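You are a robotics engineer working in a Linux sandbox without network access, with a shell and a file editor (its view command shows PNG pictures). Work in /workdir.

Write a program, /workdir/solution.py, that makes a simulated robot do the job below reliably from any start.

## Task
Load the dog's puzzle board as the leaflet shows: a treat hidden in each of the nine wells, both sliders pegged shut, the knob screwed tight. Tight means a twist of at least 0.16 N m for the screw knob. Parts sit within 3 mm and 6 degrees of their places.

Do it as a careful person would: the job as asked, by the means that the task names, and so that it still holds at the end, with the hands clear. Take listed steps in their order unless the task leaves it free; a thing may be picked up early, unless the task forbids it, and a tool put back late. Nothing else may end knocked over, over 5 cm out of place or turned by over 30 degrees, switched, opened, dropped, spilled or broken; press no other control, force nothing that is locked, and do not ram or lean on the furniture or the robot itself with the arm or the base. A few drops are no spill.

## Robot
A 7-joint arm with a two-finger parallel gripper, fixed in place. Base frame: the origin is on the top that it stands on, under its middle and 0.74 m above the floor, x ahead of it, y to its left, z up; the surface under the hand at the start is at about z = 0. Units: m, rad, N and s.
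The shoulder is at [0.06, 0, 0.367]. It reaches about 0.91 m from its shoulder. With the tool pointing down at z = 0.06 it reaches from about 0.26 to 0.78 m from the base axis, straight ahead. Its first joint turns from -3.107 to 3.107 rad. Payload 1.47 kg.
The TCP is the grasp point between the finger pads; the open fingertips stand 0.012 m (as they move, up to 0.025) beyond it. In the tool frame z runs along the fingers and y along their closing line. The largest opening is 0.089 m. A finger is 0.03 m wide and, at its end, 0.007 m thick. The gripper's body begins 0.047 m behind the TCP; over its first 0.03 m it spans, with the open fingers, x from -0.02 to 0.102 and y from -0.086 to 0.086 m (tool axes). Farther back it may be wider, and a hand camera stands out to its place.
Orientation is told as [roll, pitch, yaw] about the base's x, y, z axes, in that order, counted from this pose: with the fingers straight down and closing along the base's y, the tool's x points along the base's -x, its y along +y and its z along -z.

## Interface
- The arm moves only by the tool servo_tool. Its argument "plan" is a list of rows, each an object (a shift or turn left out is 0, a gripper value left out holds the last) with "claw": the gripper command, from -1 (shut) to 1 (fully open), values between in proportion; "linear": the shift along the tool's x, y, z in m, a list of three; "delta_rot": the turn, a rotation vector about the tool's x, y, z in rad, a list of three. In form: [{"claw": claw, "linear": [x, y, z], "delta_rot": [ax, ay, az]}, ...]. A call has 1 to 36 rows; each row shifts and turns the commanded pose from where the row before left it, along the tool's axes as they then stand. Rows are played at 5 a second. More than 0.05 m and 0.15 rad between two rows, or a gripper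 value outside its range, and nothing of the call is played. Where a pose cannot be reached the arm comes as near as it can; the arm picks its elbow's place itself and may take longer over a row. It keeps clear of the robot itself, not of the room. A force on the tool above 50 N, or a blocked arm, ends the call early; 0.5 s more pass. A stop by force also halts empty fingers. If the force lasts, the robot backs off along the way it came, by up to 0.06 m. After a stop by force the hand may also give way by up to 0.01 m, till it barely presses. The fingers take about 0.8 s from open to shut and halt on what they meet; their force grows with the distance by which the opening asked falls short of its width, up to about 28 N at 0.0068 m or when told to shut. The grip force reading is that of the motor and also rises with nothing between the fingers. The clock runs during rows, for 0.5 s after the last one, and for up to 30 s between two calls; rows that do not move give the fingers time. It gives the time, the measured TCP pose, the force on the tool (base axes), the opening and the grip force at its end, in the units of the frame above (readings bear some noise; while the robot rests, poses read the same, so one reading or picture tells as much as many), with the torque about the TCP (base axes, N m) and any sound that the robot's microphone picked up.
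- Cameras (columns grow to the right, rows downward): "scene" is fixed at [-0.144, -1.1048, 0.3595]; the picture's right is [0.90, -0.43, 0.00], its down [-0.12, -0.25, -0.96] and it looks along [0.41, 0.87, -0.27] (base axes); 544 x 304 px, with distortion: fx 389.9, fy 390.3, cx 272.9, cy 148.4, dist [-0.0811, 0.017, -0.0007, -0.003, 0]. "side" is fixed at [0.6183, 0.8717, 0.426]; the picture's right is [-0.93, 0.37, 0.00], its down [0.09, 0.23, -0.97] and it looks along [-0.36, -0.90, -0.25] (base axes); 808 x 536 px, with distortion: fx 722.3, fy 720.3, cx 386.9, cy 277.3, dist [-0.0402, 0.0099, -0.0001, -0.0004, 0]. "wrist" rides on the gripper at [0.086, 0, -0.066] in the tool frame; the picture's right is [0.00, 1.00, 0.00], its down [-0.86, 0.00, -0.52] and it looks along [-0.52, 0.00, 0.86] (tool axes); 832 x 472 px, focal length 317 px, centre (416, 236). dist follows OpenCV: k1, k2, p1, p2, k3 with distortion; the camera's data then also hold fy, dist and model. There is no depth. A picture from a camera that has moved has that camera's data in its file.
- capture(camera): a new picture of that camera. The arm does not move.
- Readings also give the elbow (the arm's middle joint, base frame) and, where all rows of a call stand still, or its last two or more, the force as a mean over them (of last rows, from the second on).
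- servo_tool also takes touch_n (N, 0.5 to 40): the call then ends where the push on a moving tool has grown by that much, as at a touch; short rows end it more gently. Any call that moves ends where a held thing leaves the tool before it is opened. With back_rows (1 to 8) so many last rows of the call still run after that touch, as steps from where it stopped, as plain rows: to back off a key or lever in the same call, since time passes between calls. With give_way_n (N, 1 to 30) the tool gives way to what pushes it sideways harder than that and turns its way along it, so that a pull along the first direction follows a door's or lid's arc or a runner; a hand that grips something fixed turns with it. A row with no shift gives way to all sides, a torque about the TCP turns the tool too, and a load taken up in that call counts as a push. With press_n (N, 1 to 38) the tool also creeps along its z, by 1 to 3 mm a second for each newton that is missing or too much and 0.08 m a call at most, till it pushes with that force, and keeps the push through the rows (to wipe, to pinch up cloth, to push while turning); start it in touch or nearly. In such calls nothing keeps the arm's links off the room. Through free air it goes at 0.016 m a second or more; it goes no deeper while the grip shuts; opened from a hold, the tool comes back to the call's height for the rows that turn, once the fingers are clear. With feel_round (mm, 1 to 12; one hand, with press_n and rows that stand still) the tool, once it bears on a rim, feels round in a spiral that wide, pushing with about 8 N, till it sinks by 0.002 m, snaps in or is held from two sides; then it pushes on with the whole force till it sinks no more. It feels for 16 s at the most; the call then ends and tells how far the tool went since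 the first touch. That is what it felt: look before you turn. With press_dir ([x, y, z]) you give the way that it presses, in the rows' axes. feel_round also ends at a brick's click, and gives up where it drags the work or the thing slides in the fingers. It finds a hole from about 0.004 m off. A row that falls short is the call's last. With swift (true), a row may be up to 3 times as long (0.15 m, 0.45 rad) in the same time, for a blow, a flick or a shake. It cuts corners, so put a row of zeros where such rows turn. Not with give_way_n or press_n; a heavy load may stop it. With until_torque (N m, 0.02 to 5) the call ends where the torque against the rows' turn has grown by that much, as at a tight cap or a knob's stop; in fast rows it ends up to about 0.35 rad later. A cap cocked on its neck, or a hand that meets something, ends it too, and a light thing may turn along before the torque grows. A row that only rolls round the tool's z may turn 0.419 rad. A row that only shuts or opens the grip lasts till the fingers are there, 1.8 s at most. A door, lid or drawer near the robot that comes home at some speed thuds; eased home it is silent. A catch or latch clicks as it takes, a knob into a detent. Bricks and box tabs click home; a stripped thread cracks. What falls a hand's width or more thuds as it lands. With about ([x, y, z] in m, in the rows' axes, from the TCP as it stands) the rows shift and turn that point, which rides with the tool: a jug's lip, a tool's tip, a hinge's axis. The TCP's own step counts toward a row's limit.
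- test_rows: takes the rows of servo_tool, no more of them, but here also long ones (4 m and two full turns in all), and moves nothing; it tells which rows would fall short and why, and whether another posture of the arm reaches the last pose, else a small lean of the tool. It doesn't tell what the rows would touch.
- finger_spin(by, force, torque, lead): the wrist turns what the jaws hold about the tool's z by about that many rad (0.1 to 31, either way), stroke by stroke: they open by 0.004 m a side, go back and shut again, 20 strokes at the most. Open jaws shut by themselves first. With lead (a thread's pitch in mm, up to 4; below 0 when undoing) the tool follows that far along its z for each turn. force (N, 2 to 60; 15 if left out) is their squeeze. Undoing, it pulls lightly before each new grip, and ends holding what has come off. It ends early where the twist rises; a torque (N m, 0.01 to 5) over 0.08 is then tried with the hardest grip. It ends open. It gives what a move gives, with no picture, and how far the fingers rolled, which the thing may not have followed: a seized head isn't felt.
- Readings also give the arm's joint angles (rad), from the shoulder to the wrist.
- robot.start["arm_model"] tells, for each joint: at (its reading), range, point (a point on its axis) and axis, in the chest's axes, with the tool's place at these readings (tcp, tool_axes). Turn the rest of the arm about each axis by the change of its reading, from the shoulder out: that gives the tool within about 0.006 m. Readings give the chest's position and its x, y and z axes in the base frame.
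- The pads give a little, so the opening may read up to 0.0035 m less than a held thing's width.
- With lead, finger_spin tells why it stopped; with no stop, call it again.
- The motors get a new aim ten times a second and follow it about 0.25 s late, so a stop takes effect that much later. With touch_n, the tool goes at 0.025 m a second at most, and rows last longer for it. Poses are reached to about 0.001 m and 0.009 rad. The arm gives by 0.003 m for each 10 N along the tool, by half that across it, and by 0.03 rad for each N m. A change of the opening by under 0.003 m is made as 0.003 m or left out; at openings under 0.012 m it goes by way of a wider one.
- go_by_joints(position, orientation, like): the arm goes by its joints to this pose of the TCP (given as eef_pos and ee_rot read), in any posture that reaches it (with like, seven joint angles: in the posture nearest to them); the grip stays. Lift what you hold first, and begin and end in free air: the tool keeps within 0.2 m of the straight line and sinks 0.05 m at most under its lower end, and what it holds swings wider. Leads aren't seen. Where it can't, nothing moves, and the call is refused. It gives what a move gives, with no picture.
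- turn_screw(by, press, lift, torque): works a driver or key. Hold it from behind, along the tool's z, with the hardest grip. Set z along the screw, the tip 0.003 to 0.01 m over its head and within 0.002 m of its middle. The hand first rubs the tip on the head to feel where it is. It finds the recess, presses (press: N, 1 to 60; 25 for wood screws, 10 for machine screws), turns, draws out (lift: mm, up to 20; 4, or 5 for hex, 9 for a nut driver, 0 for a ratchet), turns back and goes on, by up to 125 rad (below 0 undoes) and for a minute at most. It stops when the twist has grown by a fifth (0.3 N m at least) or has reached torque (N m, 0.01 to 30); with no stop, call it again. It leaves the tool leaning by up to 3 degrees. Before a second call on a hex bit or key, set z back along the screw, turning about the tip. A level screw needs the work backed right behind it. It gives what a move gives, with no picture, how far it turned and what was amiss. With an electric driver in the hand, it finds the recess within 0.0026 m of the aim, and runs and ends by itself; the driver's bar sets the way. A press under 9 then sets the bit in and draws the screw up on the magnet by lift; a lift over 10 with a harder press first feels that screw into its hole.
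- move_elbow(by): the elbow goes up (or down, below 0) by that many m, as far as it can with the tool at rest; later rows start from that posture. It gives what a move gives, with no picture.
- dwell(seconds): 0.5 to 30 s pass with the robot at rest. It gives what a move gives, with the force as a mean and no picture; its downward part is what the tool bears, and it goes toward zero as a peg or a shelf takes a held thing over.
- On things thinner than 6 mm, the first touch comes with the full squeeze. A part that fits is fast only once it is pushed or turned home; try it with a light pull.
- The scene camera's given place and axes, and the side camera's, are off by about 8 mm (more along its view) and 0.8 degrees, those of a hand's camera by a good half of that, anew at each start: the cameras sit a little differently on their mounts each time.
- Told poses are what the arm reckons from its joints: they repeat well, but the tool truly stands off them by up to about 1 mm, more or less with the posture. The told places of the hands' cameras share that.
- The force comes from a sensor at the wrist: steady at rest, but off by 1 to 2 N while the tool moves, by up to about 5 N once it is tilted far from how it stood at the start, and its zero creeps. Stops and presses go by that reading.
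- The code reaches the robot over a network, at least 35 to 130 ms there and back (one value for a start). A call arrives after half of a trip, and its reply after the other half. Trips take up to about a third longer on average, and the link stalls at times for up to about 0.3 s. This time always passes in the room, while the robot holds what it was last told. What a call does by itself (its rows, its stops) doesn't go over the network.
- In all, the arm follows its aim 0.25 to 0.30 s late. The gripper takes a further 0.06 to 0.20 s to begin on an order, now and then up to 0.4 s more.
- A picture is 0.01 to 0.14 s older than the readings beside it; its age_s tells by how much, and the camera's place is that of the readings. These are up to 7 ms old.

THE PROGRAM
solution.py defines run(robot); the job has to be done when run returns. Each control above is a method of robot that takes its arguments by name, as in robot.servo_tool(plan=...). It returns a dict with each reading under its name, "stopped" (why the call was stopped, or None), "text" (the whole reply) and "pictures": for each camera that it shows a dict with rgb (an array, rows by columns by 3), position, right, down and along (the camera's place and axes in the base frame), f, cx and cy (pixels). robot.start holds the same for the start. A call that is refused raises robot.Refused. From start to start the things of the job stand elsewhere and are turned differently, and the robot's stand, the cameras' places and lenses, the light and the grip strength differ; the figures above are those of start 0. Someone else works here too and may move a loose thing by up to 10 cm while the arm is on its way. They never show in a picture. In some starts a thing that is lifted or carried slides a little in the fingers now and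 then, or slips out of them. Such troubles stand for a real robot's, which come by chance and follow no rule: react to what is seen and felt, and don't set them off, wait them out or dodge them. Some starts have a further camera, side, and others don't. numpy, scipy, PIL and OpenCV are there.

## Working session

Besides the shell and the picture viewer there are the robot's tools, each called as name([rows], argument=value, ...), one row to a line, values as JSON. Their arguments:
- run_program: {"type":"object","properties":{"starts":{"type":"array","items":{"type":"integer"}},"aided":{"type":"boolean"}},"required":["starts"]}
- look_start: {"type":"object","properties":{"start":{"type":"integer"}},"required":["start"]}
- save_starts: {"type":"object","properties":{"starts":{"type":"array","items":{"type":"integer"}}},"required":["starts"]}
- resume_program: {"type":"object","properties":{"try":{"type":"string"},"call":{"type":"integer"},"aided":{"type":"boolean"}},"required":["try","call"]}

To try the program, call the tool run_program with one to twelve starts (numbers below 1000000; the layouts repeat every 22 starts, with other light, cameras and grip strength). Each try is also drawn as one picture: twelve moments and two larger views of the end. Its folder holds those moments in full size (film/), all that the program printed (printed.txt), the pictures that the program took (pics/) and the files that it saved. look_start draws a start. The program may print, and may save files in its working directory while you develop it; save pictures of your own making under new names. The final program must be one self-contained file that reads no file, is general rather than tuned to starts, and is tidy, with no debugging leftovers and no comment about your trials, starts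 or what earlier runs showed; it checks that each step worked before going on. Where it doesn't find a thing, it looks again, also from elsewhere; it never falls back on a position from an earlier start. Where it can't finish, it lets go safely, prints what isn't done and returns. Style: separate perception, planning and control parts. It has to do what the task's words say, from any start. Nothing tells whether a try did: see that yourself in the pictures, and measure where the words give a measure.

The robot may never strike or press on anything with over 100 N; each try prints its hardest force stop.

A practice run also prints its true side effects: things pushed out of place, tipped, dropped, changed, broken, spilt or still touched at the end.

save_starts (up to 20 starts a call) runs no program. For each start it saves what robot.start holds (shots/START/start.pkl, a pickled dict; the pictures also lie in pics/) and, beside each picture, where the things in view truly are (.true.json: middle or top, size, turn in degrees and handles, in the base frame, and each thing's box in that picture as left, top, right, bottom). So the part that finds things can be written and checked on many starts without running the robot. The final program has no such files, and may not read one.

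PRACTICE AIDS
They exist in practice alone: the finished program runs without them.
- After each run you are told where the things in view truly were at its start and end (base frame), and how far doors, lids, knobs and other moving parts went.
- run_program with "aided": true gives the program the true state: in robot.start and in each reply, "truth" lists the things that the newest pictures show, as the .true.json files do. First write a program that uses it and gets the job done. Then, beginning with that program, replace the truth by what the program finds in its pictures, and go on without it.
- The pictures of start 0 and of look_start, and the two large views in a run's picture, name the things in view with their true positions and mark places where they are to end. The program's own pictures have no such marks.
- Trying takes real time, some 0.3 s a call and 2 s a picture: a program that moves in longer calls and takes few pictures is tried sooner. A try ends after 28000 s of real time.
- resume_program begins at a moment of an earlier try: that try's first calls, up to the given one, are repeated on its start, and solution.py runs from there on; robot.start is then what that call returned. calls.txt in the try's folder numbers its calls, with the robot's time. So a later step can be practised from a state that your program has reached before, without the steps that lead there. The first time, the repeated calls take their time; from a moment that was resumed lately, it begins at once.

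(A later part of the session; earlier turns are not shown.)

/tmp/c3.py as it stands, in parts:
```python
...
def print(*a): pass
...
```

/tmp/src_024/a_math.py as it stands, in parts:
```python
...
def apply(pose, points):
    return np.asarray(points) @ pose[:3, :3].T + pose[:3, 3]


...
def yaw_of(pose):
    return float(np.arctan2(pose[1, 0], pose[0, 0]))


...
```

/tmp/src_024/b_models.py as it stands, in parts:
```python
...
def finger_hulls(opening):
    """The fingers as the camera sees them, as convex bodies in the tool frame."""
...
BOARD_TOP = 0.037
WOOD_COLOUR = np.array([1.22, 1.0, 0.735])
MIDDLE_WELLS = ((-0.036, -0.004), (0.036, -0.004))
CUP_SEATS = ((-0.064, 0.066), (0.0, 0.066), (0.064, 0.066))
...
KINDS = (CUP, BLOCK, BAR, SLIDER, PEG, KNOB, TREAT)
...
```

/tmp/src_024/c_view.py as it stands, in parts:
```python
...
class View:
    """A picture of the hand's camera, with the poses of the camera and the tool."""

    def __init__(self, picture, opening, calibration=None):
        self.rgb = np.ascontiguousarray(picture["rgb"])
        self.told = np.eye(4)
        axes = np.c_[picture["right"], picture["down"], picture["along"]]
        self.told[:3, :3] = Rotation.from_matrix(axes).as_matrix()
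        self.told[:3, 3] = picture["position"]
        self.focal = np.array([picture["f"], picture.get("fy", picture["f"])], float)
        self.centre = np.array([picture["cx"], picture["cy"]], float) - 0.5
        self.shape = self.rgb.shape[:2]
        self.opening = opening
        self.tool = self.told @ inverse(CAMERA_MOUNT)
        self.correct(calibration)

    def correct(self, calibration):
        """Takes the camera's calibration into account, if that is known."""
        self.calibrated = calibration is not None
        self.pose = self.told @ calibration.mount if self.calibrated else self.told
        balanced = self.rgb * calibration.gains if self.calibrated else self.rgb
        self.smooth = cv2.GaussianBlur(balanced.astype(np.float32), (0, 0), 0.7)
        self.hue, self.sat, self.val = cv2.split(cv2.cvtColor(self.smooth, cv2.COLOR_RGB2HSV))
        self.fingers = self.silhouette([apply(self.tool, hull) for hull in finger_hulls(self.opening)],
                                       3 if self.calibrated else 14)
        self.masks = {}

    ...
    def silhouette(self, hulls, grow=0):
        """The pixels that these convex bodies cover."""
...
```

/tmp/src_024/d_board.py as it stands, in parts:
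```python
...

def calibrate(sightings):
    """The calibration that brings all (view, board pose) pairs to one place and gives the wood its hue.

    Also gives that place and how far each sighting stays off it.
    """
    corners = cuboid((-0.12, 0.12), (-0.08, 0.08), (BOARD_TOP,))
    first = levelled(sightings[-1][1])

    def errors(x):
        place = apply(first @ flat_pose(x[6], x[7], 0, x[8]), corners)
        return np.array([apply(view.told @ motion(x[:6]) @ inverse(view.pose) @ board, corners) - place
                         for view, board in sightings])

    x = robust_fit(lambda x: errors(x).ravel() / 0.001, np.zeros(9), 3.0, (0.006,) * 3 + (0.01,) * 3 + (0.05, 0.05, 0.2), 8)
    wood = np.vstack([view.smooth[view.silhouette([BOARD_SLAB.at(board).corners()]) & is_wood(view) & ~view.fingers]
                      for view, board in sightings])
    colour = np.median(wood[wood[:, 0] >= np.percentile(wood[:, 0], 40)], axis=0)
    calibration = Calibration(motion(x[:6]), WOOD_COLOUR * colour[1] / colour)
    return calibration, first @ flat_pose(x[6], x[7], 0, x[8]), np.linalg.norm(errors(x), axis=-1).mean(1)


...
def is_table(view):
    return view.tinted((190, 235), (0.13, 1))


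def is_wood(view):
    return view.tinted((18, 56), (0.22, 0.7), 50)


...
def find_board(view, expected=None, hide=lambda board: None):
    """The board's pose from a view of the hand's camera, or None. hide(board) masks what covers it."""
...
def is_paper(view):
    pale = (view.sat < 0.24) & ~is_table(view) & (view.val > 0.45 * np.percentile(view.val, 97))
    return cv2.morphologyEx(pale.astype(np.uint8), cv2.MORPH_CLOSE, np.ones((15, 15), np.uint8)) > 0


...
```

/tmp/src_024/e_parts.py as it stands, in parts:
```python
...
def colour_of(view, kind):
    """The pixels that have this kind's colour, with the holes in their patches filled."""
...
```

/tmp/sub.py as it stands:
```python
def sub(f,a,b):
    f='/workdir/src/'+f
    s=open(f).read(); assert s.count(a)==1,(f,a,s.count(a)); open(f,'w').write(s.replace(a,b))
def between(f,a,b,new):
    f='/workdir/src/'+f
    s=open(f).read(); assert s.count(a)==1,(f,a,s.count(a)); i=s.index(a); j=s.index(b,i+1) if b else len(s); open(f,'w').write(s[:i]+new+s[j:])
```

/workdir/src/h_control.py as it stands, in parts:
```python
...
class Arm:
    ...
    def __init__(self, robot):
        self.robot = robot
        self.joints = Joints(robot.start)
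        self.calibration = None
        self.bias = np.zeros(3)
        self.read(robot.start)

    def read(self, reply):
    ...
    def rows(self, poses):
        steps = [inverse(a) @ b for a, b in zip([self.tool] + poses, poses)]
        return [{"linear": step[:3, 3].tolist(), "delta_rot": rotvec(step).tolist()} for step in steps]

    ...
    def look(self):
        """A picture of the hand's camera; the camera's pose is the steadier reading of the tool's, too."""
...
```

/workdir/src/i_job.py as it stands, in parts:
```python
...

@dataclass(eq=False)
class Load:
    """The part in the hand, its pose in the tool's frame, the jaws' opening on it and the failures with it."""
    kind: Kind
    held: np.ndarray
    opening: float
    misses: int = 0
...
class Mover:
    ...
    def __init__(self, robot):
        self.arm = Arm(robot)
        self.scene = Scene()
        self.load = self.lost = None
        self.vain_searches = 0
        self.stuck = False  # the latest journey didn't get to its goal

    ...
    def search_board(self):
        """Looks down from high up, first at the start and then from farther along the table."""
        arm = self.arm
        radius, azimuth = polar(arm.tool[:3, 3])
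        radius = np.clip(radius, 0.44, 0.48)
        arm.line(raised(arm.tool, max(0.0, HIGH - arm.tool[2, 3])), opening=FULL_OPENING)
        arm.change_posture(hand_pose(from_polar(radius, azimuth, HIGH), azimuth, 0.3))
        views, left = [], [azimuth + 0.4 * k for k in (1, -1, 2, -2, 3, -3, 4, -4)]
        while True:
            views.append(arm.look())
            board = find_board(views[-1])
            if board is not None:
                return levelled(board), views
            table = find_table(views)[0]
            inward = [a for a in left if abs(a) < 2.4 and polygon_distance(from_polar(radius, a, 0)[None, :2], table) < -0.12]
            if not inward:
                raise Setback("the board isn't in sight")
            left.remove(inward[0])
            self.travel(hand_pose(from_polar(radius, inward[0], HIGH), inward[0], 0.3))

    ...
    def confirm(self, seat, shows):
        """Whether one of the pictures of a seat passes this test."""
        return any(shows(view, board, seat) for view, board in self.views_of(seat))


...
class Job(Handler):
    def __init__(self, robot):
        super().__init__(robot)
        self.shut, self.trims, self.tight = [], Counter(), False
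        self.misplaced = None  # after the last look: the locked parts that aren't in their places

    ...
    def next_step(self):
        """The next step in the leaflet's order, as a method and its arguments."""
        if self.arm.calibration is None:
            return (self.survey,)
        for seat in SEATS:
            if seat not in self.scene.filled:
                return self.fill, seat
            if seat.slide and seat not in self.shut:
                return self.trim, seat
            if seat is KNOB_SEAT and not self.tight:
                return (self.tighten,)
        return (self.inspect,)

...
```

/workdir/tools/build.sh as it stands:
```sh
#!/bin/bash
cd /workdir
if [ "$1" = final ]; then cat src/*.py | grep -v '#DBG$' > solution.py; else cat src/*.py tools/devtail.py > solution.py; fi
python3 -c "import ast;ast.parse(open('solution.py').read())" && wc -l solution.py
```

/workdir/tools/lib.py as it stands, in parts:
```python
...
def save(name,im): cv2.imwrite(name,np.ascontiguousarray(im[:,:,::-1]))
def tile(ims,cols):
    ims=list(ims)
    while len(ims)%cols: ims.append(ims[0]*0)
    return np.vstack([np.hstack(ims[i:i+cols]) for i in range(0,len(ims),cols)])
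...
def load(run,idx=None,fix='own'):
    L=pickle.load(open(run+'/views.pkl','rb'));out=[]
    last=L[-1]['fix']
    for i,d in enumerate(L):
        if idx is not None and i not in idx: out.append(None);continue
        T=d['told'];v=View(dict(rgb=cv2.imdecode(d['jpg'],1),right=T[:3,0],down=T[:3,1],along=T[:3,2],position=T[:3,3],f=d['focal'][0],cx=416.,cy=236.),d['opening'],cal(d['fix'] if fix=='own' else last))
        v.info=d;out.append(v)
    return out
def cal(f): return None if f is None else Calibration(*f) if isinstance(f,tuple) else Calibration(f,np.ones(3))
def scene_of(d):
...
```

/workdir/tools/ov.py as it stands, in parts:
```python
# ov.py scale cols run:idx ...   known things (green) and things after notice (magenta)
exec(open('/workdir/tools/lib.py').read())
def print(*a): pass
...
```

View /tmp/a.png

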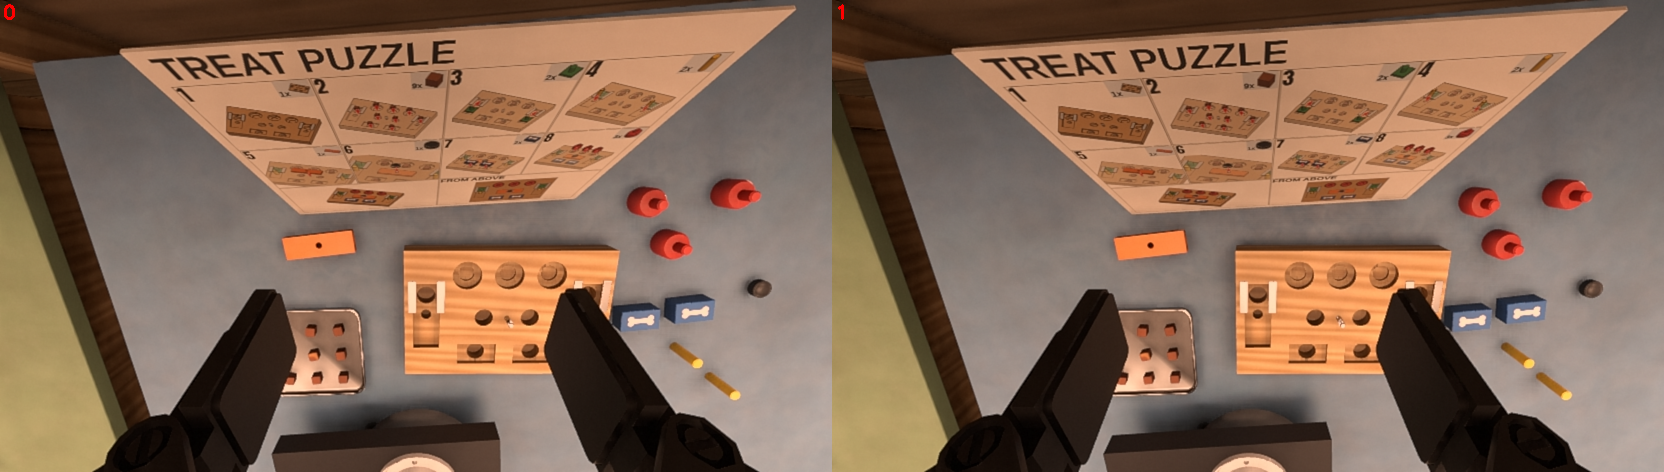

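```bash
cd /workdir && grep -h calibrated runs/0{21,24,29}*/log.txt | sed 's/.*calibrated \[[^]]*\] //; s/\] .*/]/' | sort | uniq | tr '\n' ' '; ls shots | tr '\n' ' '; ls shots/0 shots/0/pics
```

```text
[0.96 1.   1.03] [0.973 1.    1.038] [0.975 1.    1.036] [0.978 1.    1.042] [0.98 1.   1.  ] [0.984 1.    1.023] [0.984 1.    1.066] [0.998 1.    1.014] [0.999 1.    0.984] [1.    1.    0.954] [1.002 1.    0.953] [1.002 1.    1.007] [1.005 1.    0.983] [1.005 1.    1.068] [1.007 1.    1.001] [1.009 1.    0.964] [1.012 1.    0.981] [1.013 1.    1.015] [1.014 1.    0.996] [1.014 1.    1.026] [1.015 1.    1.011] [1.017 1.    0.958] [1.017 1.    1.028] [1.028 1.    0.951] [1.03  1.    0.975] [1.033 1.    0.98 ] [1.039 1.    0.925] [1.048 1.    0.984] [1.051 1.    0.988] [1.053 1.    0.943] [1.061 1.    0.973] [1.063 1.    0.945] [1.065 1.    0.945] [1.067 1.    0.943] [1.069 1.    0.935] 0 1 10 11 12 13 14 15 16 17 18 19 2 20 21 3 4 5 6 7 8 9 shots/0:
pics
start.pkl

shots/0/pics:
000_scene.json
000_scene.png
000_scene.true.json
000_side.json
000_side.png
000_side.true.json
000_wrist.json
000_wrist.png
000_wrist.true.json
```

save_starts(starts=[173,1001,1002,1003,1004,1005,1006,1007,1008,1009,1010,1011,1012,1013,1014,1015,1016,1017,1018,1019])

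```text
shots/173: start.pkl, pics/000_scene.true.json, pics/000_wrist.true.json, pics/000_side.true.json
shots/1001: start.pkl, pics/000_scene.true.json, pics/000_wrist.true.json, pics/000_side.true.json
shots/1002: start.pkl, pics/000_scene.true.json, pics/000_wrist.true.json, pics/000_side.true.json
shots/1003: start.pkl, pics/000_scene.true.json, pics/000_wrist.true.json, pics/000_side.true.json
shots/1004: start.pkl, pics/000_scene.true.json, pics/000_wrist.true.json, pics/000_side.true.json
shots/1005: start.pkl, pics/000_scene.true.json, pics/000_wrist.true.json, pics/000_side.true.json
shots/1006: start.pkl, pics/000_scene.true.json, pics/000_wrist.true.json, pics/000_side.true.json
shots/1007: start.pkl, pics/000_scene.true.json, pics/000_wrist.true.json, pics/000_side.true.json
shots/1008: start.pkl, pics/000_scene.true.json, pics/000_wrist.true.json, pics/000_side.true.json
shots/1009: start.pkl, pics/000_scene.true.json, pics/000_wrist.true.json, pics/000_side.true.json
shots/1010: start.pkl, pics/000_scene.true.json, pics/000_wrist.true.json, pics/000_side.true.json
shots/1011: start.pkl, pics/000_scene.true.json, pics/000_wrist.true.json, pics/000_side.true.json
shots/1012: start.pkl, pics/000_scene.true.json, pics/000_wrist.true.json, pics/000_side.true.json
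shots/1013: start.pkl, pics/000_scene.true.json, pics/000_wrist.true.json, pics/000_side.true.json
shots/1014: start.pkl, pics/000_scene.true.json, pics/000_wrist.true.json, pics/000_side.true.json
shots/1015: start.pkl, pics/000_scene.true.json, pics/000_wrist.true.json, pics/000_side.true.json
shots/1016: start.pkl, pics/000_scene.true.json, pics/000_wrist.true.json, pics/000_side.true.json
shots/1017: start.pkl, pics/000_scene.true.json, pics/000_wrist.true.json, pics/000_side.true.json
shots/1018: start.pkl, pics/000_scene.true.json, pics/000_wrist.true.json, pics/000_side.true.json
shots/1019: start.pkl, pics/000_scene.true.json, pics/000_wrist.true.json, pics/000_side.true.json
```

save_starts(starts=[1020,1021,1022,1023,1024,1025,1026,1027,1028,1029,1030,1031,1032,1033,1034,1035,1036,1037,1038,1039])

```text
shots/1020: start.pkl, pics/000_scene.true.json, pics/000_wrist.true.json, pics/000_side.true.json
shots/1021: start.pkl, pics/000_scene.true.json, pics/000_wrist.true.json, pics/000_side.true.json
shots/1022: start.pkl, pics/000_scene.true.json, pics/000_wrist.true.json, pics/000_side.true.json
shots/1023: start.pkl, pics/000_scene.true.json, pics/000_wrist.true.json, pics/000_side.true.json
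shots/1024: start.pkl, pics/000_scene.true.json, pics/000_wrist.true.json, pics/000_side.true.json
shots/1025: start.pkl, pics/000_scene.true.json, pics/000_wrist.true.json, pics/000_side.true.json
shots/1026: start.pkl, pics/000_scene.true.json, pics/000_wrist.true.json, pics/000_side.true.json
shots/1027: start.pkl, pics/000_scene.true.json, pics/000_wrist.true.json, pics/000_side.true.json
shots/1028: start.pkl, pics/000_scene.true.json, pics/000_wrist.true.json, pics/000_side.true.json
shots/1029: start.pkl, pics/000_scene.true.json, pics/000_wrist.true.json, pics/000_side.true.json
shots/1030: start.pkl, pics/000_scene.true.json, pics/000_wrist.true.json, pics/000_side.true.json
shots/1031: start.pkl, pics/000_scene.true.json, pics/000_wrist.true.json, pics/000_side.true.json
shots/1032: start.pkl, pics/000_scene.true.json, pics/000_wrist.true.json, pics/000_side.true.json
shots/1033: start.pkl, pics/000_scene.true.json, pics/000_wrist.true.json, pics/000_side.true.json
shots/1034: start.pkl, pics/000_scene.true.json, pics/000_wrist.true.json, pics/000_side.true.json
shots/1035: start.pkl, pics/000_scene.true.json, pics/000_wrist.true.json, pics/000_side.true.json
shots/1036: start.pkl, pics/000_scene.true.json, pics/000_wrist.true.json, pics/000_side.true.json
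shots/1037: start.pkl, pics/000_scene.true.json, pics/000_wrist.true.json, pics/000_side.true.json
shots/1038: start.pkl, pics/000_scene.true.json, pics/000_wrist.true.json, pics/000_side.true.json
shots/1039: start.pkl, pics/000_scene.true.json, pics/000_wrist.true.json, pics/000_side.true.json
```

save_starts(starts=[1040,1041,1042,1043,1044,1045,1046,1047,1048,1049,1050,1051,1052,1053,1054,1055,1056,1057,1058,1059])

```text
shots/1040: start.pkl, pics/000_scene.true.json, pics/000_wrist.true.json, pics/000_side.true.json
shots/1041: start.pkl, pics/000_scene.true.json, pics/000_wrist.true.json, pics/000_side.true.json
shots/1042: start.pkl, pics/000_scene.true.json, pics/000_wrist.true.json, pics/000_side.true.json
shots/1043: start.pkl, pics/000_scene.true.json, pics/000_wrist.true.json, pics/000_side.true.json
shots/1044: start.pkl, pics/000_scene.true.json, pics/000_wrist.true.json, pics/000_side.true.json
shots/1045: start.pkl, pics/000_scene.true.json, pics/000_wrist.true.json, pics/000_side.true.json
shots/1046: start.pkl, pics/000_scene.true.json, pics/000_wrist.true.json, pics/000_side.true.json
shots/1047: start.pkl, pics/000_scene.true.json, pics/000_wrist.true.json, pics/000_side.true.json
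shots/1048: start.pkl, pics/000_scene.true.json, pics/000_wrist.true.json, pics/000_side.true.json
shots/1049: start.pkl, pics/000_scene.true.json, pics/000_wrist.true.json, pics/000_side.true.json
shots/1050: start.pkl, pics/000_scene.true.json, pics/000_wrist.true.json, pics/000_side.true.json
shots/1051: start.pkl, pics/000_scene.true.json, pics/000_wrist.true.json, pics/000_side.true.json
shots/1052: start.pkl, pics/000_scene.true.json, pics/000_wrist.true.json, pics/000_side.true.json
shots/1053: start.pkl, pics/000_scene.true.json, pics/000_wrist.true.json, pics/000_side.true.json
shots/1054: start.pkl, pics/000_scene.true.json, pics/000_wrist.true.json, pics/000_side.true.json
shots/1055: start.pkl, pics/000_scene.true.json, pics/000_wrist.true.json, pics/000_side.true.json
shots/1056: start.pkl, pics/000_scene.true.json, pics/000_wrist.true.json, pics/000_side.true.json
shots/1057: start.pkl, pics/000_scene.true.json, pics/000_wrist.true.json, pics/000_side.true.json
shots/1058: start.pkl, pics/000_scene.true.json, pics/000_wrist.true.json, pics/000_side.true.json
shots/1059: start.pkl, pics/000_scene.true.json, pics/000_wrist.true.json, pics/000_side.true.json
```

save_starts(starts=[1060,1061,1062,1063,1064,1065,1066,1067,1068,1069,1070,1071,1072,1073,1074,1075,1076,1077,1078,1079])

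```text
shots/1060: start.pkl, pics/000_scene.true.json, pics/000_wrist.true.json, pics/000_side.true.json
shots/1061: start.pkl, pics/000_scene.true.json, pics/000_wrist.true.json, pics/000_side.true.json
shots/1062: start.pkl, pics/000_scene.true.json, pics/000_wrist.true.json, pics/000_side.true.json
shots/1063: start.pkl, pics/000_scene.true.json, pics/000_wrist.true.json, pics/000_side.true.json
shots/1064: start.pkl, pics/000_scene.true.json, pics/000_wrist.true.json, pics/000_side.true.json
shots/1065: start.pkl, pics/000_scene.true.json, pics/000_wrist.true.json, pics/000_side.true.json
shots/1066: start.pkl, pics/000_scene.true.json, pics/000_wrist.true.json, pics/000_side.true.json
shots/1067: start.pkl, pics/000_scene.true.json, pics/000_wrist.true.json, pics/000_side.true.json
shots/1068: start.pkl, pics/000_scene.true.json, pics/000_wrist.true.json, pics/000_side.true.json
shots/1069: start.pkl, pics/000_scene.true.json, pics/000_wrist.true.json, pics/000_side.true.json
shots/1070: start.pkl, pics/000_scene.true.json, pics/000_wrist.true.json, pics/000_side.true.json
shots/1071: start.pkl, pics/000_scene.true.json, pics/000_wrist.true.json, pics/000_side.true.json
shots/1072: start.pkl, pics/000_scene.true.json, pics/000_wrist.true.json, pics/000_side.true.json
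shots/1073: start.pkl, pics/000_scene.true.json, pics/000_wrist.true.json, pics/000_side.true.json
shots/1074: start.pkl, pics/000_scene.true.json, pics/000_wrist.true.json, pics/000_side.true.json
shots/1075: start.pkl, pics/000_scene.true.json, pics/000_wrist.true.json, pics/000_side.true.json
shots/1076: start.pkl, pics/000_scene.true.json, pics/000_wrist.true.json, pics/000_side.true.json
shots/1077: start.pkl, pics/000_scene.true.json, pics/000_wrist.true.json, pics/000_side.true.json
shots/1078: start.pkl, pics/000_scene.true.json, pics/000_wrist.true.json, pics/000_side.true.json
shots/1079: start.pkl, pics/000_scene.true.json, pics/000_wrist.true.json, pics/000_side.true.json
```

```bash
cd /workdir && cat > /tmp/c1.py <<'EOF'
exec(open('/workdir/tools/lib.py').read())
ims=[];rows=[]
for n in [173]+list(range(1001,1080)):
    S=pickle.load(open(f'/workdir/shots/{n}/start.pkl','rb'));v=View(S['pictures']['wrist'],S['opening'])
    f=v.silhouette([apply(v.tool,h) for h in finger_hulls(v.opening)],-6)
    fc=v.rgb[f].astype(float); fc=fc[fc[:,1]<np.percentile(fc[:,1],90)].mean(0)
    rows.append((n,n%22,fc[0]/fc[1],fc[2]/fc[1],fc[1],np.median(v.val),is_table(v).mean()))
    im=cv2.resize(v.rgb,(208,118),interpolation=cv2.INTER_AREA).copy();cv2.putText(im,f'{n}/{n%22}',(2,12),0,.4,(255,255,0),1);ims.append((n%22,im))
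ims.sort(key=lambda x:x[0])
save('/tmp/a.png',tile([i for _,i in ims],8))
R=np.array(rows);np.set_printoptions(precision=2)
print(R[np.argsort(R[:,2]/R[:,3])][list(range(6))+list(range(-12,0))])
print(np.percentile(R[:,5],[0,5,50,95,100]))
EOF
python3 /tmp/c1.py
```

```text
[[1065.      9.      0.9     1.02   72.62  178.52    0.39]
 [1021.      9.      0.9     1.01   45.36  151.37    0.44]
 [1006.     16.      0.97    1.04   46.57  172.73    0.63]
 [1026.     14.      1.      1.     49.92  142.09    0.37]
 [1068.     12.      1.      1.     29.68  149.3     0.44]
 [1023.     11.      1.      1.     37.31  162.71    0.53]
 [1005.     15.      1.13    0.88   34.47  128.38    0.37]
 [1066.     10.      1.11    0.86   48.54  170.46    0.35]
 [1030.     18.      1.13    0.85   58.33  169.6     0.5 ]
 [1001.     11.      1.12    0.84   42.93  142.75    0.41]
 [1028.     16.      1.13    0.84   44.83  148.54    0.38]
 [1059.      3.      1.14    0.84   43.51  132.18    0.43]
 [1062.      6.      1.15    0.84   52.23  152.13    0.41]
 [1069.     13.      1.16    0.81   49.9   138.68    0.37]
 [1079.      1.      1.2     0.83   43.44  156.06    0.33]
 [1031.     19.      1.19    0.82   35.77  139.47    0.39]
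 [1009.     19.      1.2     0.81   55.78  157.03    0.42]
 [ 173.     19.      1.51    0.68   27.02  139.68    0.  ]]
[116.63 128.96 155.27 195.88 210.71]
```

View /tmp/a.png

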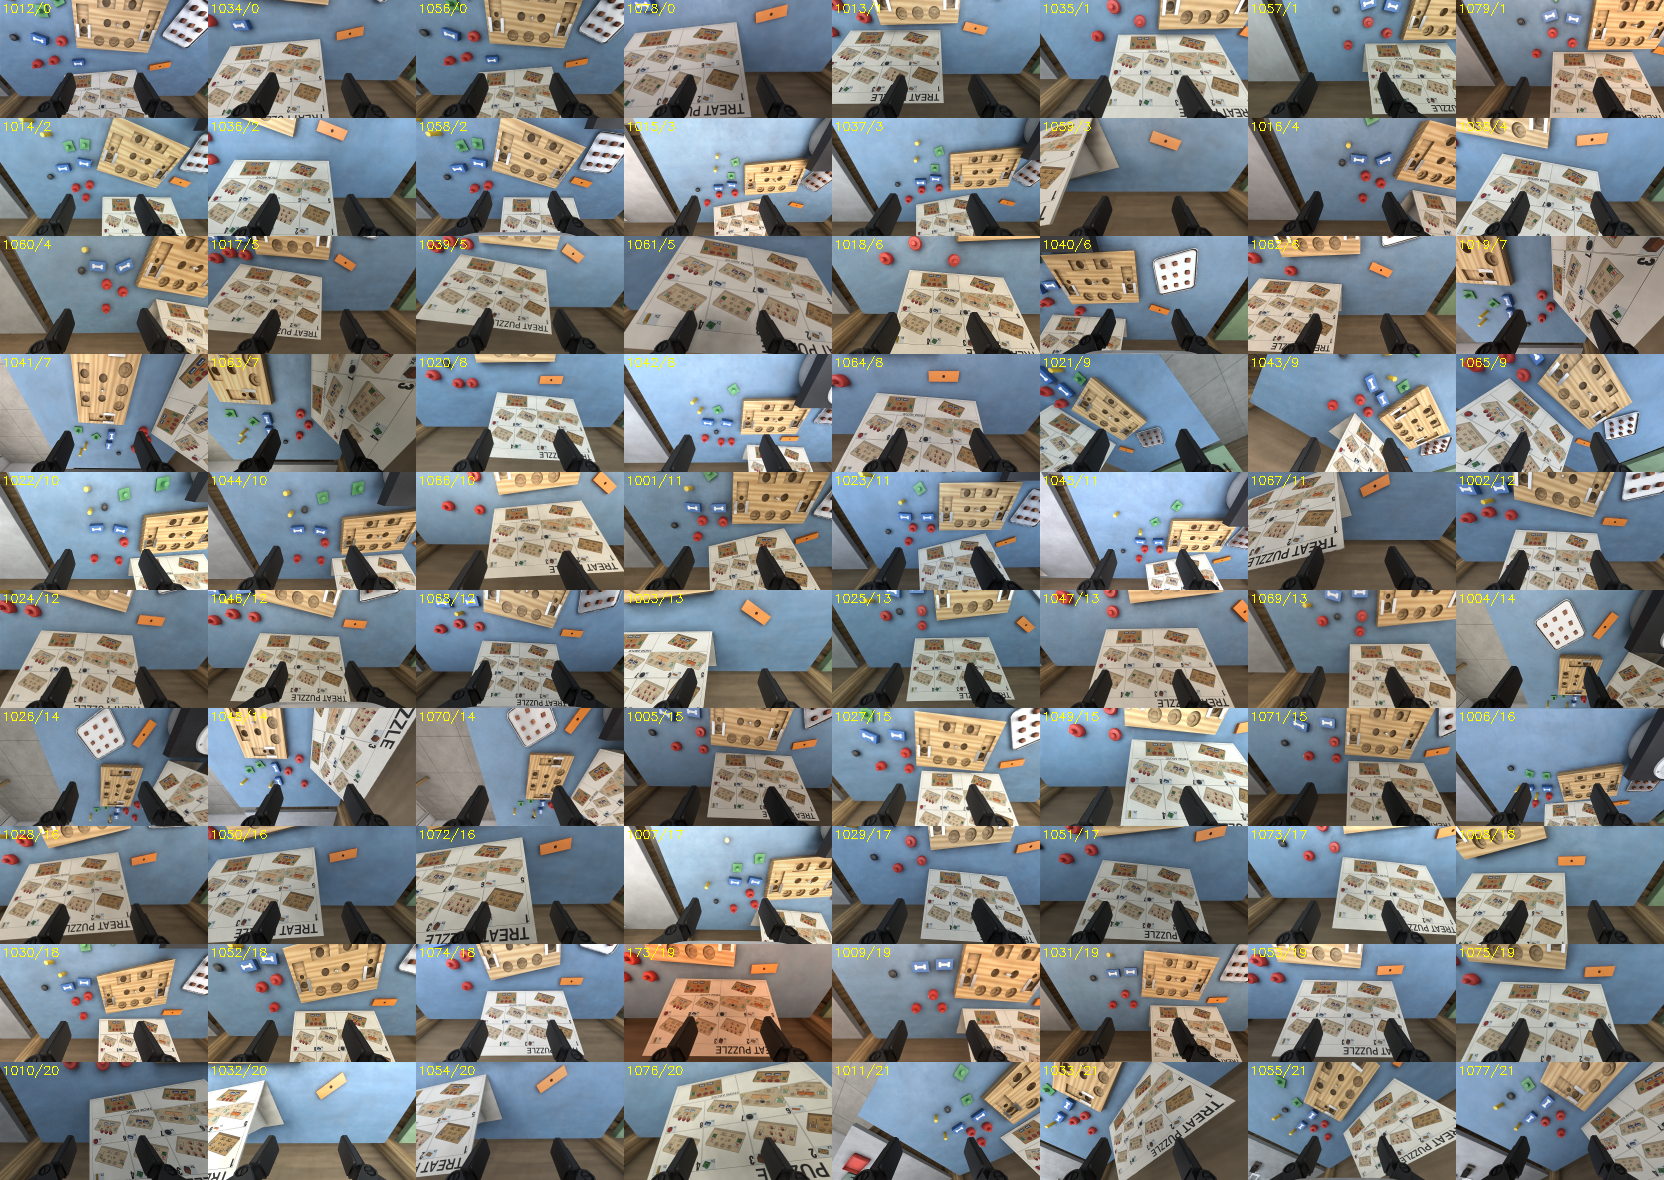

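```bash
cd /workdir && cat > /tmp/c2.py <<'EOF'
exec(open('/workdir/tools/lib.py').read())
np.set_printoptions(precision=3)
out=[]
for r in sorted(glob.glob('/workdir/runs/02[49]_*'))+sorted(glob.glob('/workdir/runs/021_*')):
    L=pickle.load(open(r+'/views.pkl','rb')); d=L[0]; T=d['told']
    v=View(dict(rgb=cv2.imdecode(d['jpg'],1),right=T[:3,0],down=T[:3,1],along=T[:3,2],position=T[:3,3],f=d['focal'][0],cx=416.,cy=236.),d['opening'])
    g=L[-1]['fix'][1] if L[-1]['fix'] else np.ones(3); del L
    px=v.smooth[~v.fingers&(v.val>50)]; blue=px[:,2]/(px[:,0]+1)
    res=[]
    for lo,hi in ((75,90),(80,95),(85,95)):
        a,b=np.percentile(blue,[lo,hi]); c=np.median(px[(blue>a)&(blue<b)],0); res.append((c/c[1]*g)[[0,2]])
    print(r[-8:],g,is_table(v).mean().round(2),np.ravel(res)); out.append(np.ravel(res))
print(np.median(out,0),np.std(out,0))
EOF
python3 /tmp/c2.py
```

```text
start116 [0.973 1.    1.038] 0.45 [0.821 1.197 0.818 1.201 0.819 1.205]
start117 [1.005 1.    0.983] 0.5 [0.863 1.147 0.863 1.154 0.857 1.158]
start118 [1.002 1.    0.953] 0.45 [0.822 1.15  0.815 1.162 0.812 1.166]
start121 [1.051 1.    0.988] 0.4 [0.84  1.159 0.831 1.161 0.823 1.164]
start124 [1.017 1.    1.028] 0.47 [0.843 1.151 0.834 1.155 0.829 1.158]
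start125 [1.053 1.    0.943] 0.5 [0.814 1.177 0.807 1.193 0.803 1.203]
start130 [1.063 1.    0.945] 0.55 [0.816 1.171 0.813 1.177 0.81  1.181]
start135 [1.028 1.    0.951] 0.44 [0.863 1.147 0.853 1.147 0.837 1.15 ]
start137 [1.017 1.    0.958] 0.49 [0.817 1.187 0.813 1.195 0.812 1.199]
start141 [1.039 1.    0.925] 0.39 [0.836 1.149 0.831 1.151 0.824 1.153]
start144 [0.98 1.   1.  ] 0.41 [0.822 1.178 0.815 1.19  0.813 1.198]
start148 [1.061 1.    0.973] 0.38 [0.824 1.165 0.809 1.17  0.807 1.178]
start154 [1.03  1.    0.975] 0.45 [0.843 1.15  0.834 1.152 0.826 1.154]
start155 [0.984 1.    1.023] 0.39 [0.834 1.163 0.823 1.164 0.819 1.166]
start156 [1.067 1.    0.943] 0.43 [0.84  1.146 0.825 1.143 0.82  1.148]
start158 [0.978 1.    1.042] 0.38 [0.823 1.186 0.82  1.191 0.818 1.192]
start161 [1.033 1.    0.98 ] 0.38 [0.839 1.164 0.834 1.166 0.83  1.166]
start163 [0.975 1.    1.036] 0.33 [0.839 1.181 0.827 1.18  0.826 1.187]
start164 [1.069 1.    0.935] 0.49 [0.83  1.155 0.825 1.158 0.821 1.161]
start167 [1.014 1.    0.996] 0.49 [0.821 1.169 0.819 1.177 0.817 1.184]
start171 [1.013 1.    1.015] 0.47 [0.824 1.178 0.82  1.182 0.817 1.184]
start172 [0.96 1.   1.03] 0.44 [0.817 1.175 0.816 1.189 0.817 1.196]
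start173 [1. 1. 1.] 0.0 [1.085 0.946 1.082 0.955 1.084 0.957]
start175 [1.009 1.    0.964] 0.44 [0.81  1.174 0.808 1.186 0.808 1.192]
start110 [1.048 1.    0.984] 0.46 [0.825 1.153 0.822 1.159 0.819 1.165]
start111 [1.005 1.    1.068] 0.41 [0.822 1.198 0.816 1.217 0.813 1.219]
start112 [1.015 1.    1.011] 0.44 [0.82  1.182 0.819 1.195 0.816 1.2  ]
start114 [0.984 1.    1.066] 0.46 [0.83  1.178 0.827 1.184 0.824 1.187]
start117 [1.012 1.    0.981] 0.51 [0.869 1.144 0.87  1.151 0.866 1.155]
start118 [1.    1.    0.954] 0.43 [0.823 1.15  0.815 1.163 0.813 1.167]
start120 [1.002 1.    1.007] 0.42 [0.821 1.175 0.813 1.18  0.814 1.183]
start123 [0.998 1.    1.014] 0.42 [0.829 1.165 0.818 1.169 0.813 1.172]
start124 [1.014 1.    1.026] 0.47 [0.842 1.153 0.831 1.155 0.825 1.156]
start129 [0.999 1.    0.984] 0.46 [0.817 1.169 0.816 1.182 0.815 1.184]
start130 [1.065 1.    0.945] 0.56 [0.816 1.17  0.813 1.175 0.813 1.179]
start131 [1.007 1.    1.001] 0.47 [0.817 1.174 0.815 1.178 0.813 1.18 ]
[0.824 1.167 0.82  1.172 0.818 1.178] [0.044 0.039 0.045 0.04  0.045 0.04 ]
```

```bash
cd /workdir && cat > /tmp/e3.py <<'EOF'
exec(open('/tmp/sub.py').read())
sub('b_models.py','''WOOD_COLOUR = np.array([1.22, 1.0, 0.735])
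''','''WOOD_COLOUR, TABLE_COLOUR = np.array([1.22, 1.0, 0.735]), np.array([0.822, 1.0, 1.172])
''')
sub('c_view.py','''@dataclass
class Calibration:
    """How the hand's camera truly sits, from its told pose, and the gains that undo its colour cast."""
    mount: np.ndarray
    gains: np.ndarray
''','''@dataclass
class Calibration:
    """How the hand's camera truly sits, from its told pose, if that is known; and the gains that undo the colour cast."""
    mount: np.ndarray = None
    gains: tuple = (1.0, 1.0, 1.0)
''')
sub('c_view.py','''    def __init__(self, picture, opening, calibration=None):''','''    def __init__(self, picture, opening, calibration):''')
sub('c_view.py','''        """Takes the camera's calibration into account, if that is known."""
        self.calibrated = calibration is not None
        self.pose = self.told @ calibration.mount if self.calibrated else self.told
        balanced = self.rgb * calibration.gains if self.calibrated else self.rgb
        self.smooth = cv2.GaussianBlur(balanced.astype(np.float32), (0, 0), 0.7)
''','''        """Takes what is known of the camera into account."""
        self.calibrated, self.gains = calibration.mount is not None, np.array(calibration.gains)
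        self.pose = self.told @ calibration.mount if self.calibrated else self.told
        self.smooth = cv2.GaussianBlur((self.rgb * self.gains).astype(np.float32), (0, 0), 0.7)
''')
sub('d_board.py','''def calibrate(sightings):''','''def rough_balance(view):
    """A calibration that undoes most of the colour cast of a wide view, whose bluest large area is the table."""
    colours = view.smooth[~view.fingers & (view.val > 0.4 * np.median(view.val))]
    order = np.argsort(colours[:, 2] / (colours[:, 0] + 1))
    colour = np.median(colours[order[int(0.8 * len(order)):int(0.93 * len(order))]], axis=0)
    return Calibration(None, view.gains * TABLE_COLOUR * colour[1] / colour)


def calibrate(sightings):''')
sub('d_board.py','''WOOD_COLOUR * colour[1] / colour)
    return calibration''','''sightings[-1][0].gains * WOOD_COLOUR * colour[1] / colour)
    return calibration''')
sub('h_control.py','''        self.calibration = None
''','''        self.calibration = Calibration()
''')
sub('i_job.py','''            views.append(arm.look())
            board = find_board(views[-1])
''','''            views.append(arm.look())
            arm.calibration = rough_balance(views[-1])
            views[-1].correct(arm.calibration)
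            board = find_board(views[-1])
''')
sub('i_job.py','''        if self.arm.calibration is None:''','''        if self.arm.calibration.mount is None:''')
EOF
python3 /tmp/e3.py; sed -i 's/def cal(f): return None if f is None else/def cal(f): return Calibration() if f is None else/' tools/lib.py; cat > /tmp/c3.py <<'EOF'
exec(open('/workdir/tools/lib.py').read())
np.set_printoptions(precision=3)
v=load('/workdir/runs/029_start173',[0])[0]
c=rough_balance(v); v.correct(c); print(c, is_table(v).mean(), is_wood(v).mean()); b=find_board(v); print(b[:3,3], np.degrees(yaw_of(b)))
im=np.clip(v.smooth,0,255).astype(np.uint8)
m=np.zeros_like(im)
for k,col in zip(KINDS,((255,0,0),(0,0,255),(255,128,0),(0,255,0),(255,255,0),(128,128,128),(255,0,255))): m[colour_of(v,k)]=col
w=np.zeros_like(im); w[is_table(v)]=(0,0,255); w[is_wood(v)]=(200,150,0); w[is_paper(v)]=255
save('/tmp/a.png',tile([v.rgb,im,m,w],2))
EOF
python3 /tmp/c3.py
```

```text
Calibration(mount=None, gains=array([0.758, 1.   , 1.23 ])) 0.41059678536505867 0.1303780964797914
[ 0.312 -0.159  0.002] -94.30012708385303
```

View /tmp/a.png

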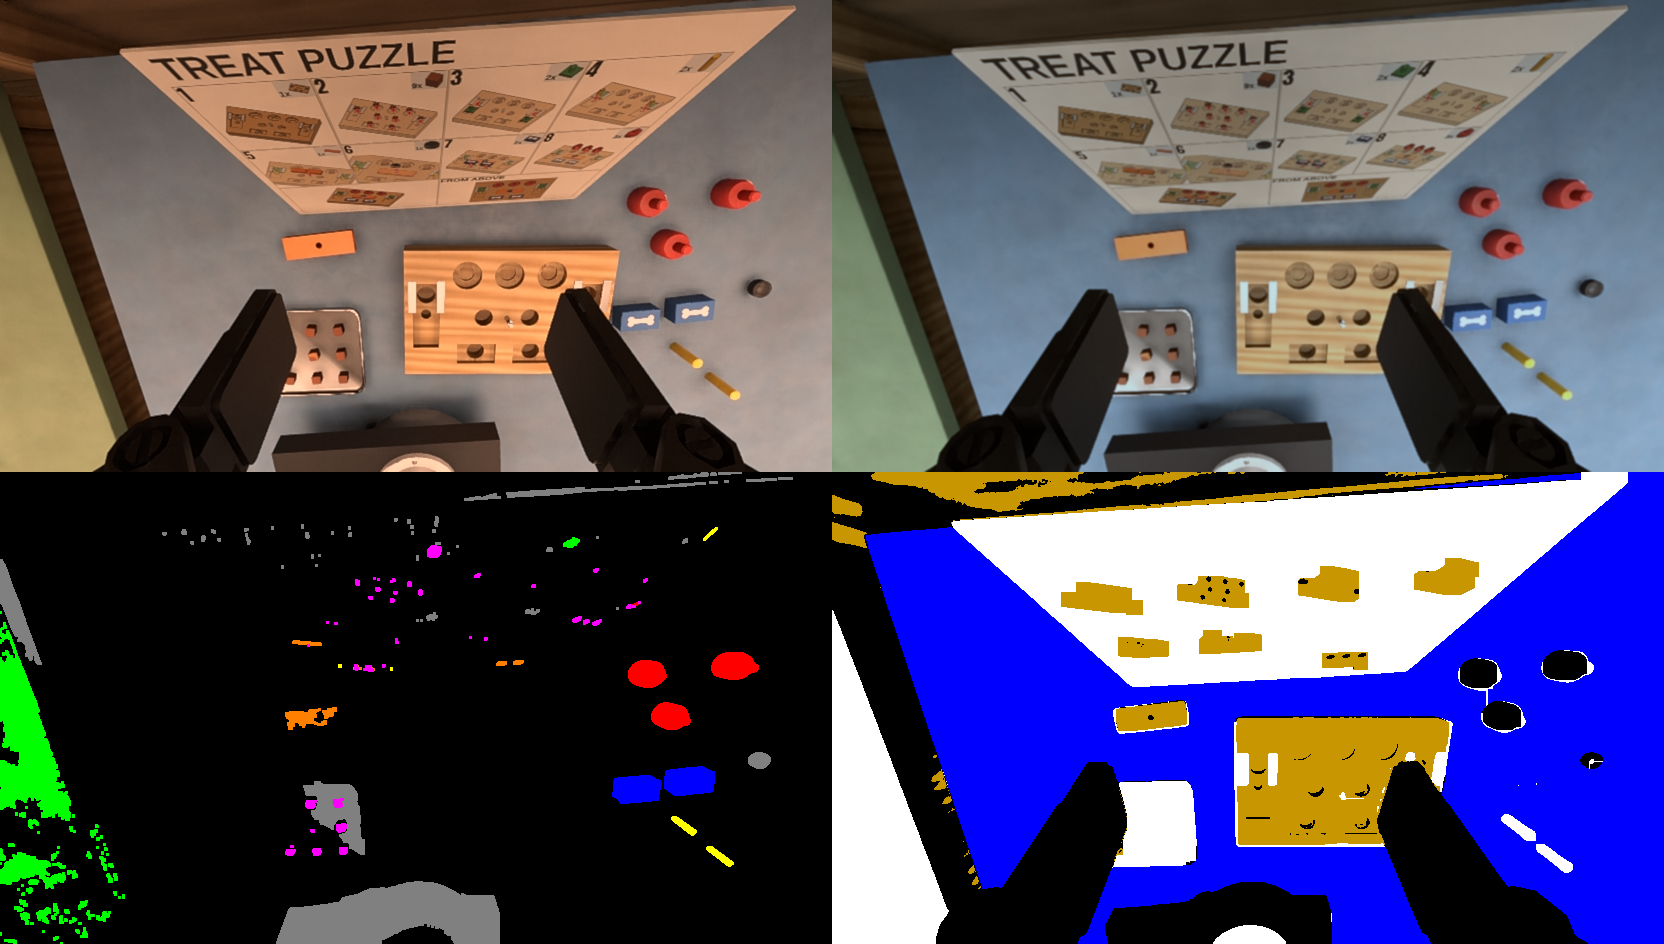

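```bash
cd /workdir && cat > /tmp/e4.py <<'EOF'
exec(open('/tmp/sub.py').read())
sub('c_view.py','''        self.smooth = cv2.GaussianBlur((self.rgb * self.gains).astype(np.float32), (0, 0), 0.7)
''','''        overexposed = np.clip((self.rgb - 235.0) / 20, 0, 1)
        balanced = self.rgb * (self.gains + 0.6 * overexposed * np.maximum(1 - self.gains, 0))
        self.smooth = cv2.GaussianBlur(balanced.astype(np.float32), (0, 0), 0.7)
''')
sub('c_view.py','''        """Takes what is known of the camera into account."""''','''        """Takes what is known of the camera into account. An overexposed channel is brighter than it reads."""''')
EOF
python3 /tmp/e4.py; python3 /tmp/c3.py; tools/build.sh; for r in 171 175 164 163; do echo == $r; grep -B3 -A1 Setback runs/029_start$r/log.txt | cut -c1-170 | head -40; done
```

```text
Calibration(mount=None, gains=array([0.758, 1.   , 1.23 ])) 0.4097972009452412 0.1313584786505867
[ 0.311 -0.159  0.001] -94.23704315104423
2590 solution.py
== 171
[111 p20]    well 1.45 0.0
[111 p20] fill ('treat under a block', -0.045)
[116 p21]   take [0.192 0.214 0.004] off 1.6 20 swivel/lean -0.08 -0.3 [0.998, 0.14, 0.005, 2.738, 0.04, 0.564, 0.028]
[116 p21] Setback: the treat lies otherwise than it seemed.
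[116 p21] fill ('treat under a block', -0.045)
[119 p22]   take [0.192 0.214 0.004] off 0.0 1 swivel/lean 0.25 -0.3 [1.018, 0.136, 0.042, 2.74, -0.14, 0.562, -0.096]
[122 p22]   gripped 0.0152 21.5 [-0.389 -0.483  0.22 ]
[126 p22] Setback: the treat slipped out of the fingers.
[131 p22] fill ('treat under a block', -0.045)
--
[213 p35]    well 1.52 0.0
[213 p35] fill ('treat under a cup', 0.0)
[217 p36]   take [0.235 0.201 0.004] off 1.4 18 swivel/lean -0.59 -0.15 [0.901, 0.08, -0.07, 2.836, 0.262, 0.363, 0.323]
[217 p36] Setback: the treat lies otherwise than it seemed.
[217 p36] fill ('treat under a cup', 0.0)
--
[527 p62]   stroke [ 0.19  -0.166  0.952] [ 0.19  -0.166  0.952] 0.016 [1.4 0.  1.2] [0.0, -0.07, -0.02] [0.422, -0.112, -1.138, 3.108, -0.906, 0.126, -0.162] stopped in 
[532 p62]   stroke [-0.61  -0.266 -0.548] [-0.01   0.934 -0.548] 1.571 [4.4 2.7 1.3] [0.03, 0.05, 0.03] [0.18, -0.08, -0.826, 3.129, -0.709, 0.089, 1.272] None
[537 p62]   stroke [-0.31  -0.366  0.652] [-0.51  -0.266  0.552] 0.026 [ 1.4 -0.1  0.9] [-0.02, -0.06, -0.01] [0.408, -0.112, -1.121, 3.108, -0.908, 0.129, -0.138] stoppe
[539 p62] Setback: the knob didn't get tight.
[540 p62] tighten
--
[590 p67] fill ('block', 0.045)
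[596 p68]   take [ 0.271 -0.392  0.   ] off 2.4 0 swivel/lean -0.61 -0.3 [-0.885, 0.564, -0.278, 2.039, 0.405, 0.864, 0.251]
[599 p68]   gripped 0.0353 21.5 [0.345 0.182 0.47 ]
[602 p68] Setback: the block slipped out of the fingers.
[605 p68] fill ('block', 0.045)
== 175
[41 p9]   gripped 0.0145 27.7 [-0.131  0.304  0.081]
[45 p10]    held treat 0.0 1.0 [-0.301 -0.007  0.231] [0.038 0.004 0.243]
[45 p10]   aim [ 0.325  0.095 -0.   ] -33.92 swivel -0.09 [1.129, 0.065, -0.304, 2.834, 0.094, 0.401, 0.014]
[49 p10] Setback: the treat slipped out of the fingers.
[49 p10] fill ('treat under a slider', -0.126)
--
[167 p28]   down [ 0.061  0.182 -0.133] False
[170 p29]    well 1.94 0.0
[170 p29] fill ('treat under a cup', 0.0)
[177 p31] Setback: the treat wasn't seen where it had been.
[177 p31] fill ('treat under a cup', 0.0)
[180 p32]   take [0.028 0.245 0.004] off 0.3 4 swivel/lean -0.41 -0.15 [1.778, 0.065, -0.099, 2.869, 0.178, 0.354, 0.234]
[180 p32] Setback: something is in the way at the treat.
[180 p32] fill ('treat under a cup', 0.0)
--
[194 p34]   down [-0.435  0.212 -0.886] False
[197 p35]    well 1.96 0.0
[197 p35] fill ('treat under a cup', 0.064)
[208 p38] Setback: the treat wasn't seen where it had been.
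[208 p38] fill ('treat under a cup', 0.064)
[217 p41] Setback: the treat wasn't seen where it had been.
[217 p41] fill ('treat under a cup', 0.064)
== 164
[92 p17]    well 1.51 0.0
[93 p17] fill ('treat under the bar', 0.036)
[97 p18]   take [0.188 0.251 0.004] off 0.2 20 swivel/lean -0.08 -0.16 [1.213, 0.127, -0.106, 2.763, 0.058, 0.405, 0.03]
[97 p18] Setback: the treat lies otherwise than it seemed.
[97 p18] fill ('treat under the bar', 0.036)
--
[148 p26]   down [ 0.083  0.716 -0.222] False
[151 p27]    well 1.31 0.0
[151 p27] fill ('treat under a cup', -0.064)
[161 p29] Setback: the treat wasn't seen where it had been.
[161 p29] fill ('treat under a cup', -0.064)
[164 p30]   take [0.13  0.223 0.004] off 0.9 2 swivel/lean -0.04 -0.3 [1.283, 0.134, -0.033, 2.754, 0.035, 0.55, 0.003]
[167 p30]   gripped 0.0 16.3 [ 0.471 -0.161 -0.178]
[169 p30] Setback: the jaws didn't close on the treat.
[169 p30] fill ('treat under a cup', -0.064)
--
[186 p33]    well 1.74 0.0
[186 p33] fill ('treat under a cup', 0.0)
[190 p34]   take [0.193 0.285 0.004] off 1.0 36 swivel/lean -0.54 -0.16 [1.213, 0.192, -0.096, 2.669, 0.246, 0.426, 0.293]
[190 p34] Setback: the treat lies otherwise than it seemed.
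[190 p34] fill ('treat under a cup', 0.0)
--
[207 p37]    well 1.65 0.0
[207 p37] fill ('treat under a cup', 0.064)
[211 p38]   take [0.173 0.208 0.004] off 1.3 45 swivel/lean -0.5 -0.3 [0.93, 0.093, 0.056, 2.803, 0.25, 0.536, 0.201]
[211 p38] Setback: the treat lies otherwise than it seemed.
[211 p38] fill ('treat under a cup', 0.064)
== 163
[150 p29]    well 1.43 0.0
[150 p29] fill ('treat under a cup', 0.0)
[156 p30]   take [0.707 0.365 0.004] off 0.7 25 swivel/lean 0.23 0.3 [0.532, 1.072, -0.049, 1.211, 0.199, 0.569, -0.38]
[156 p30] Setback: the treat lies otherwise than it seemed.
[156 p30] fill ('treat under a cup', 0.0)
--
[268 p48]    seat peg [ 0.87  1.    1.   -0.78] [-0.505  0.316]
[268 p48] fill ('bar', 0.0)
[271 p49]   take [0.79  0.171 0.   ] off 0.8 0 swivel/lean -2.22 -0.3 [0.237, 1.264, -0.175, 0.84, 0.52, 0.927, 1.908]
[275 p49] Setback: the fingers met something at the bar.
[275 p49] fill ('bar', 0.0)
```

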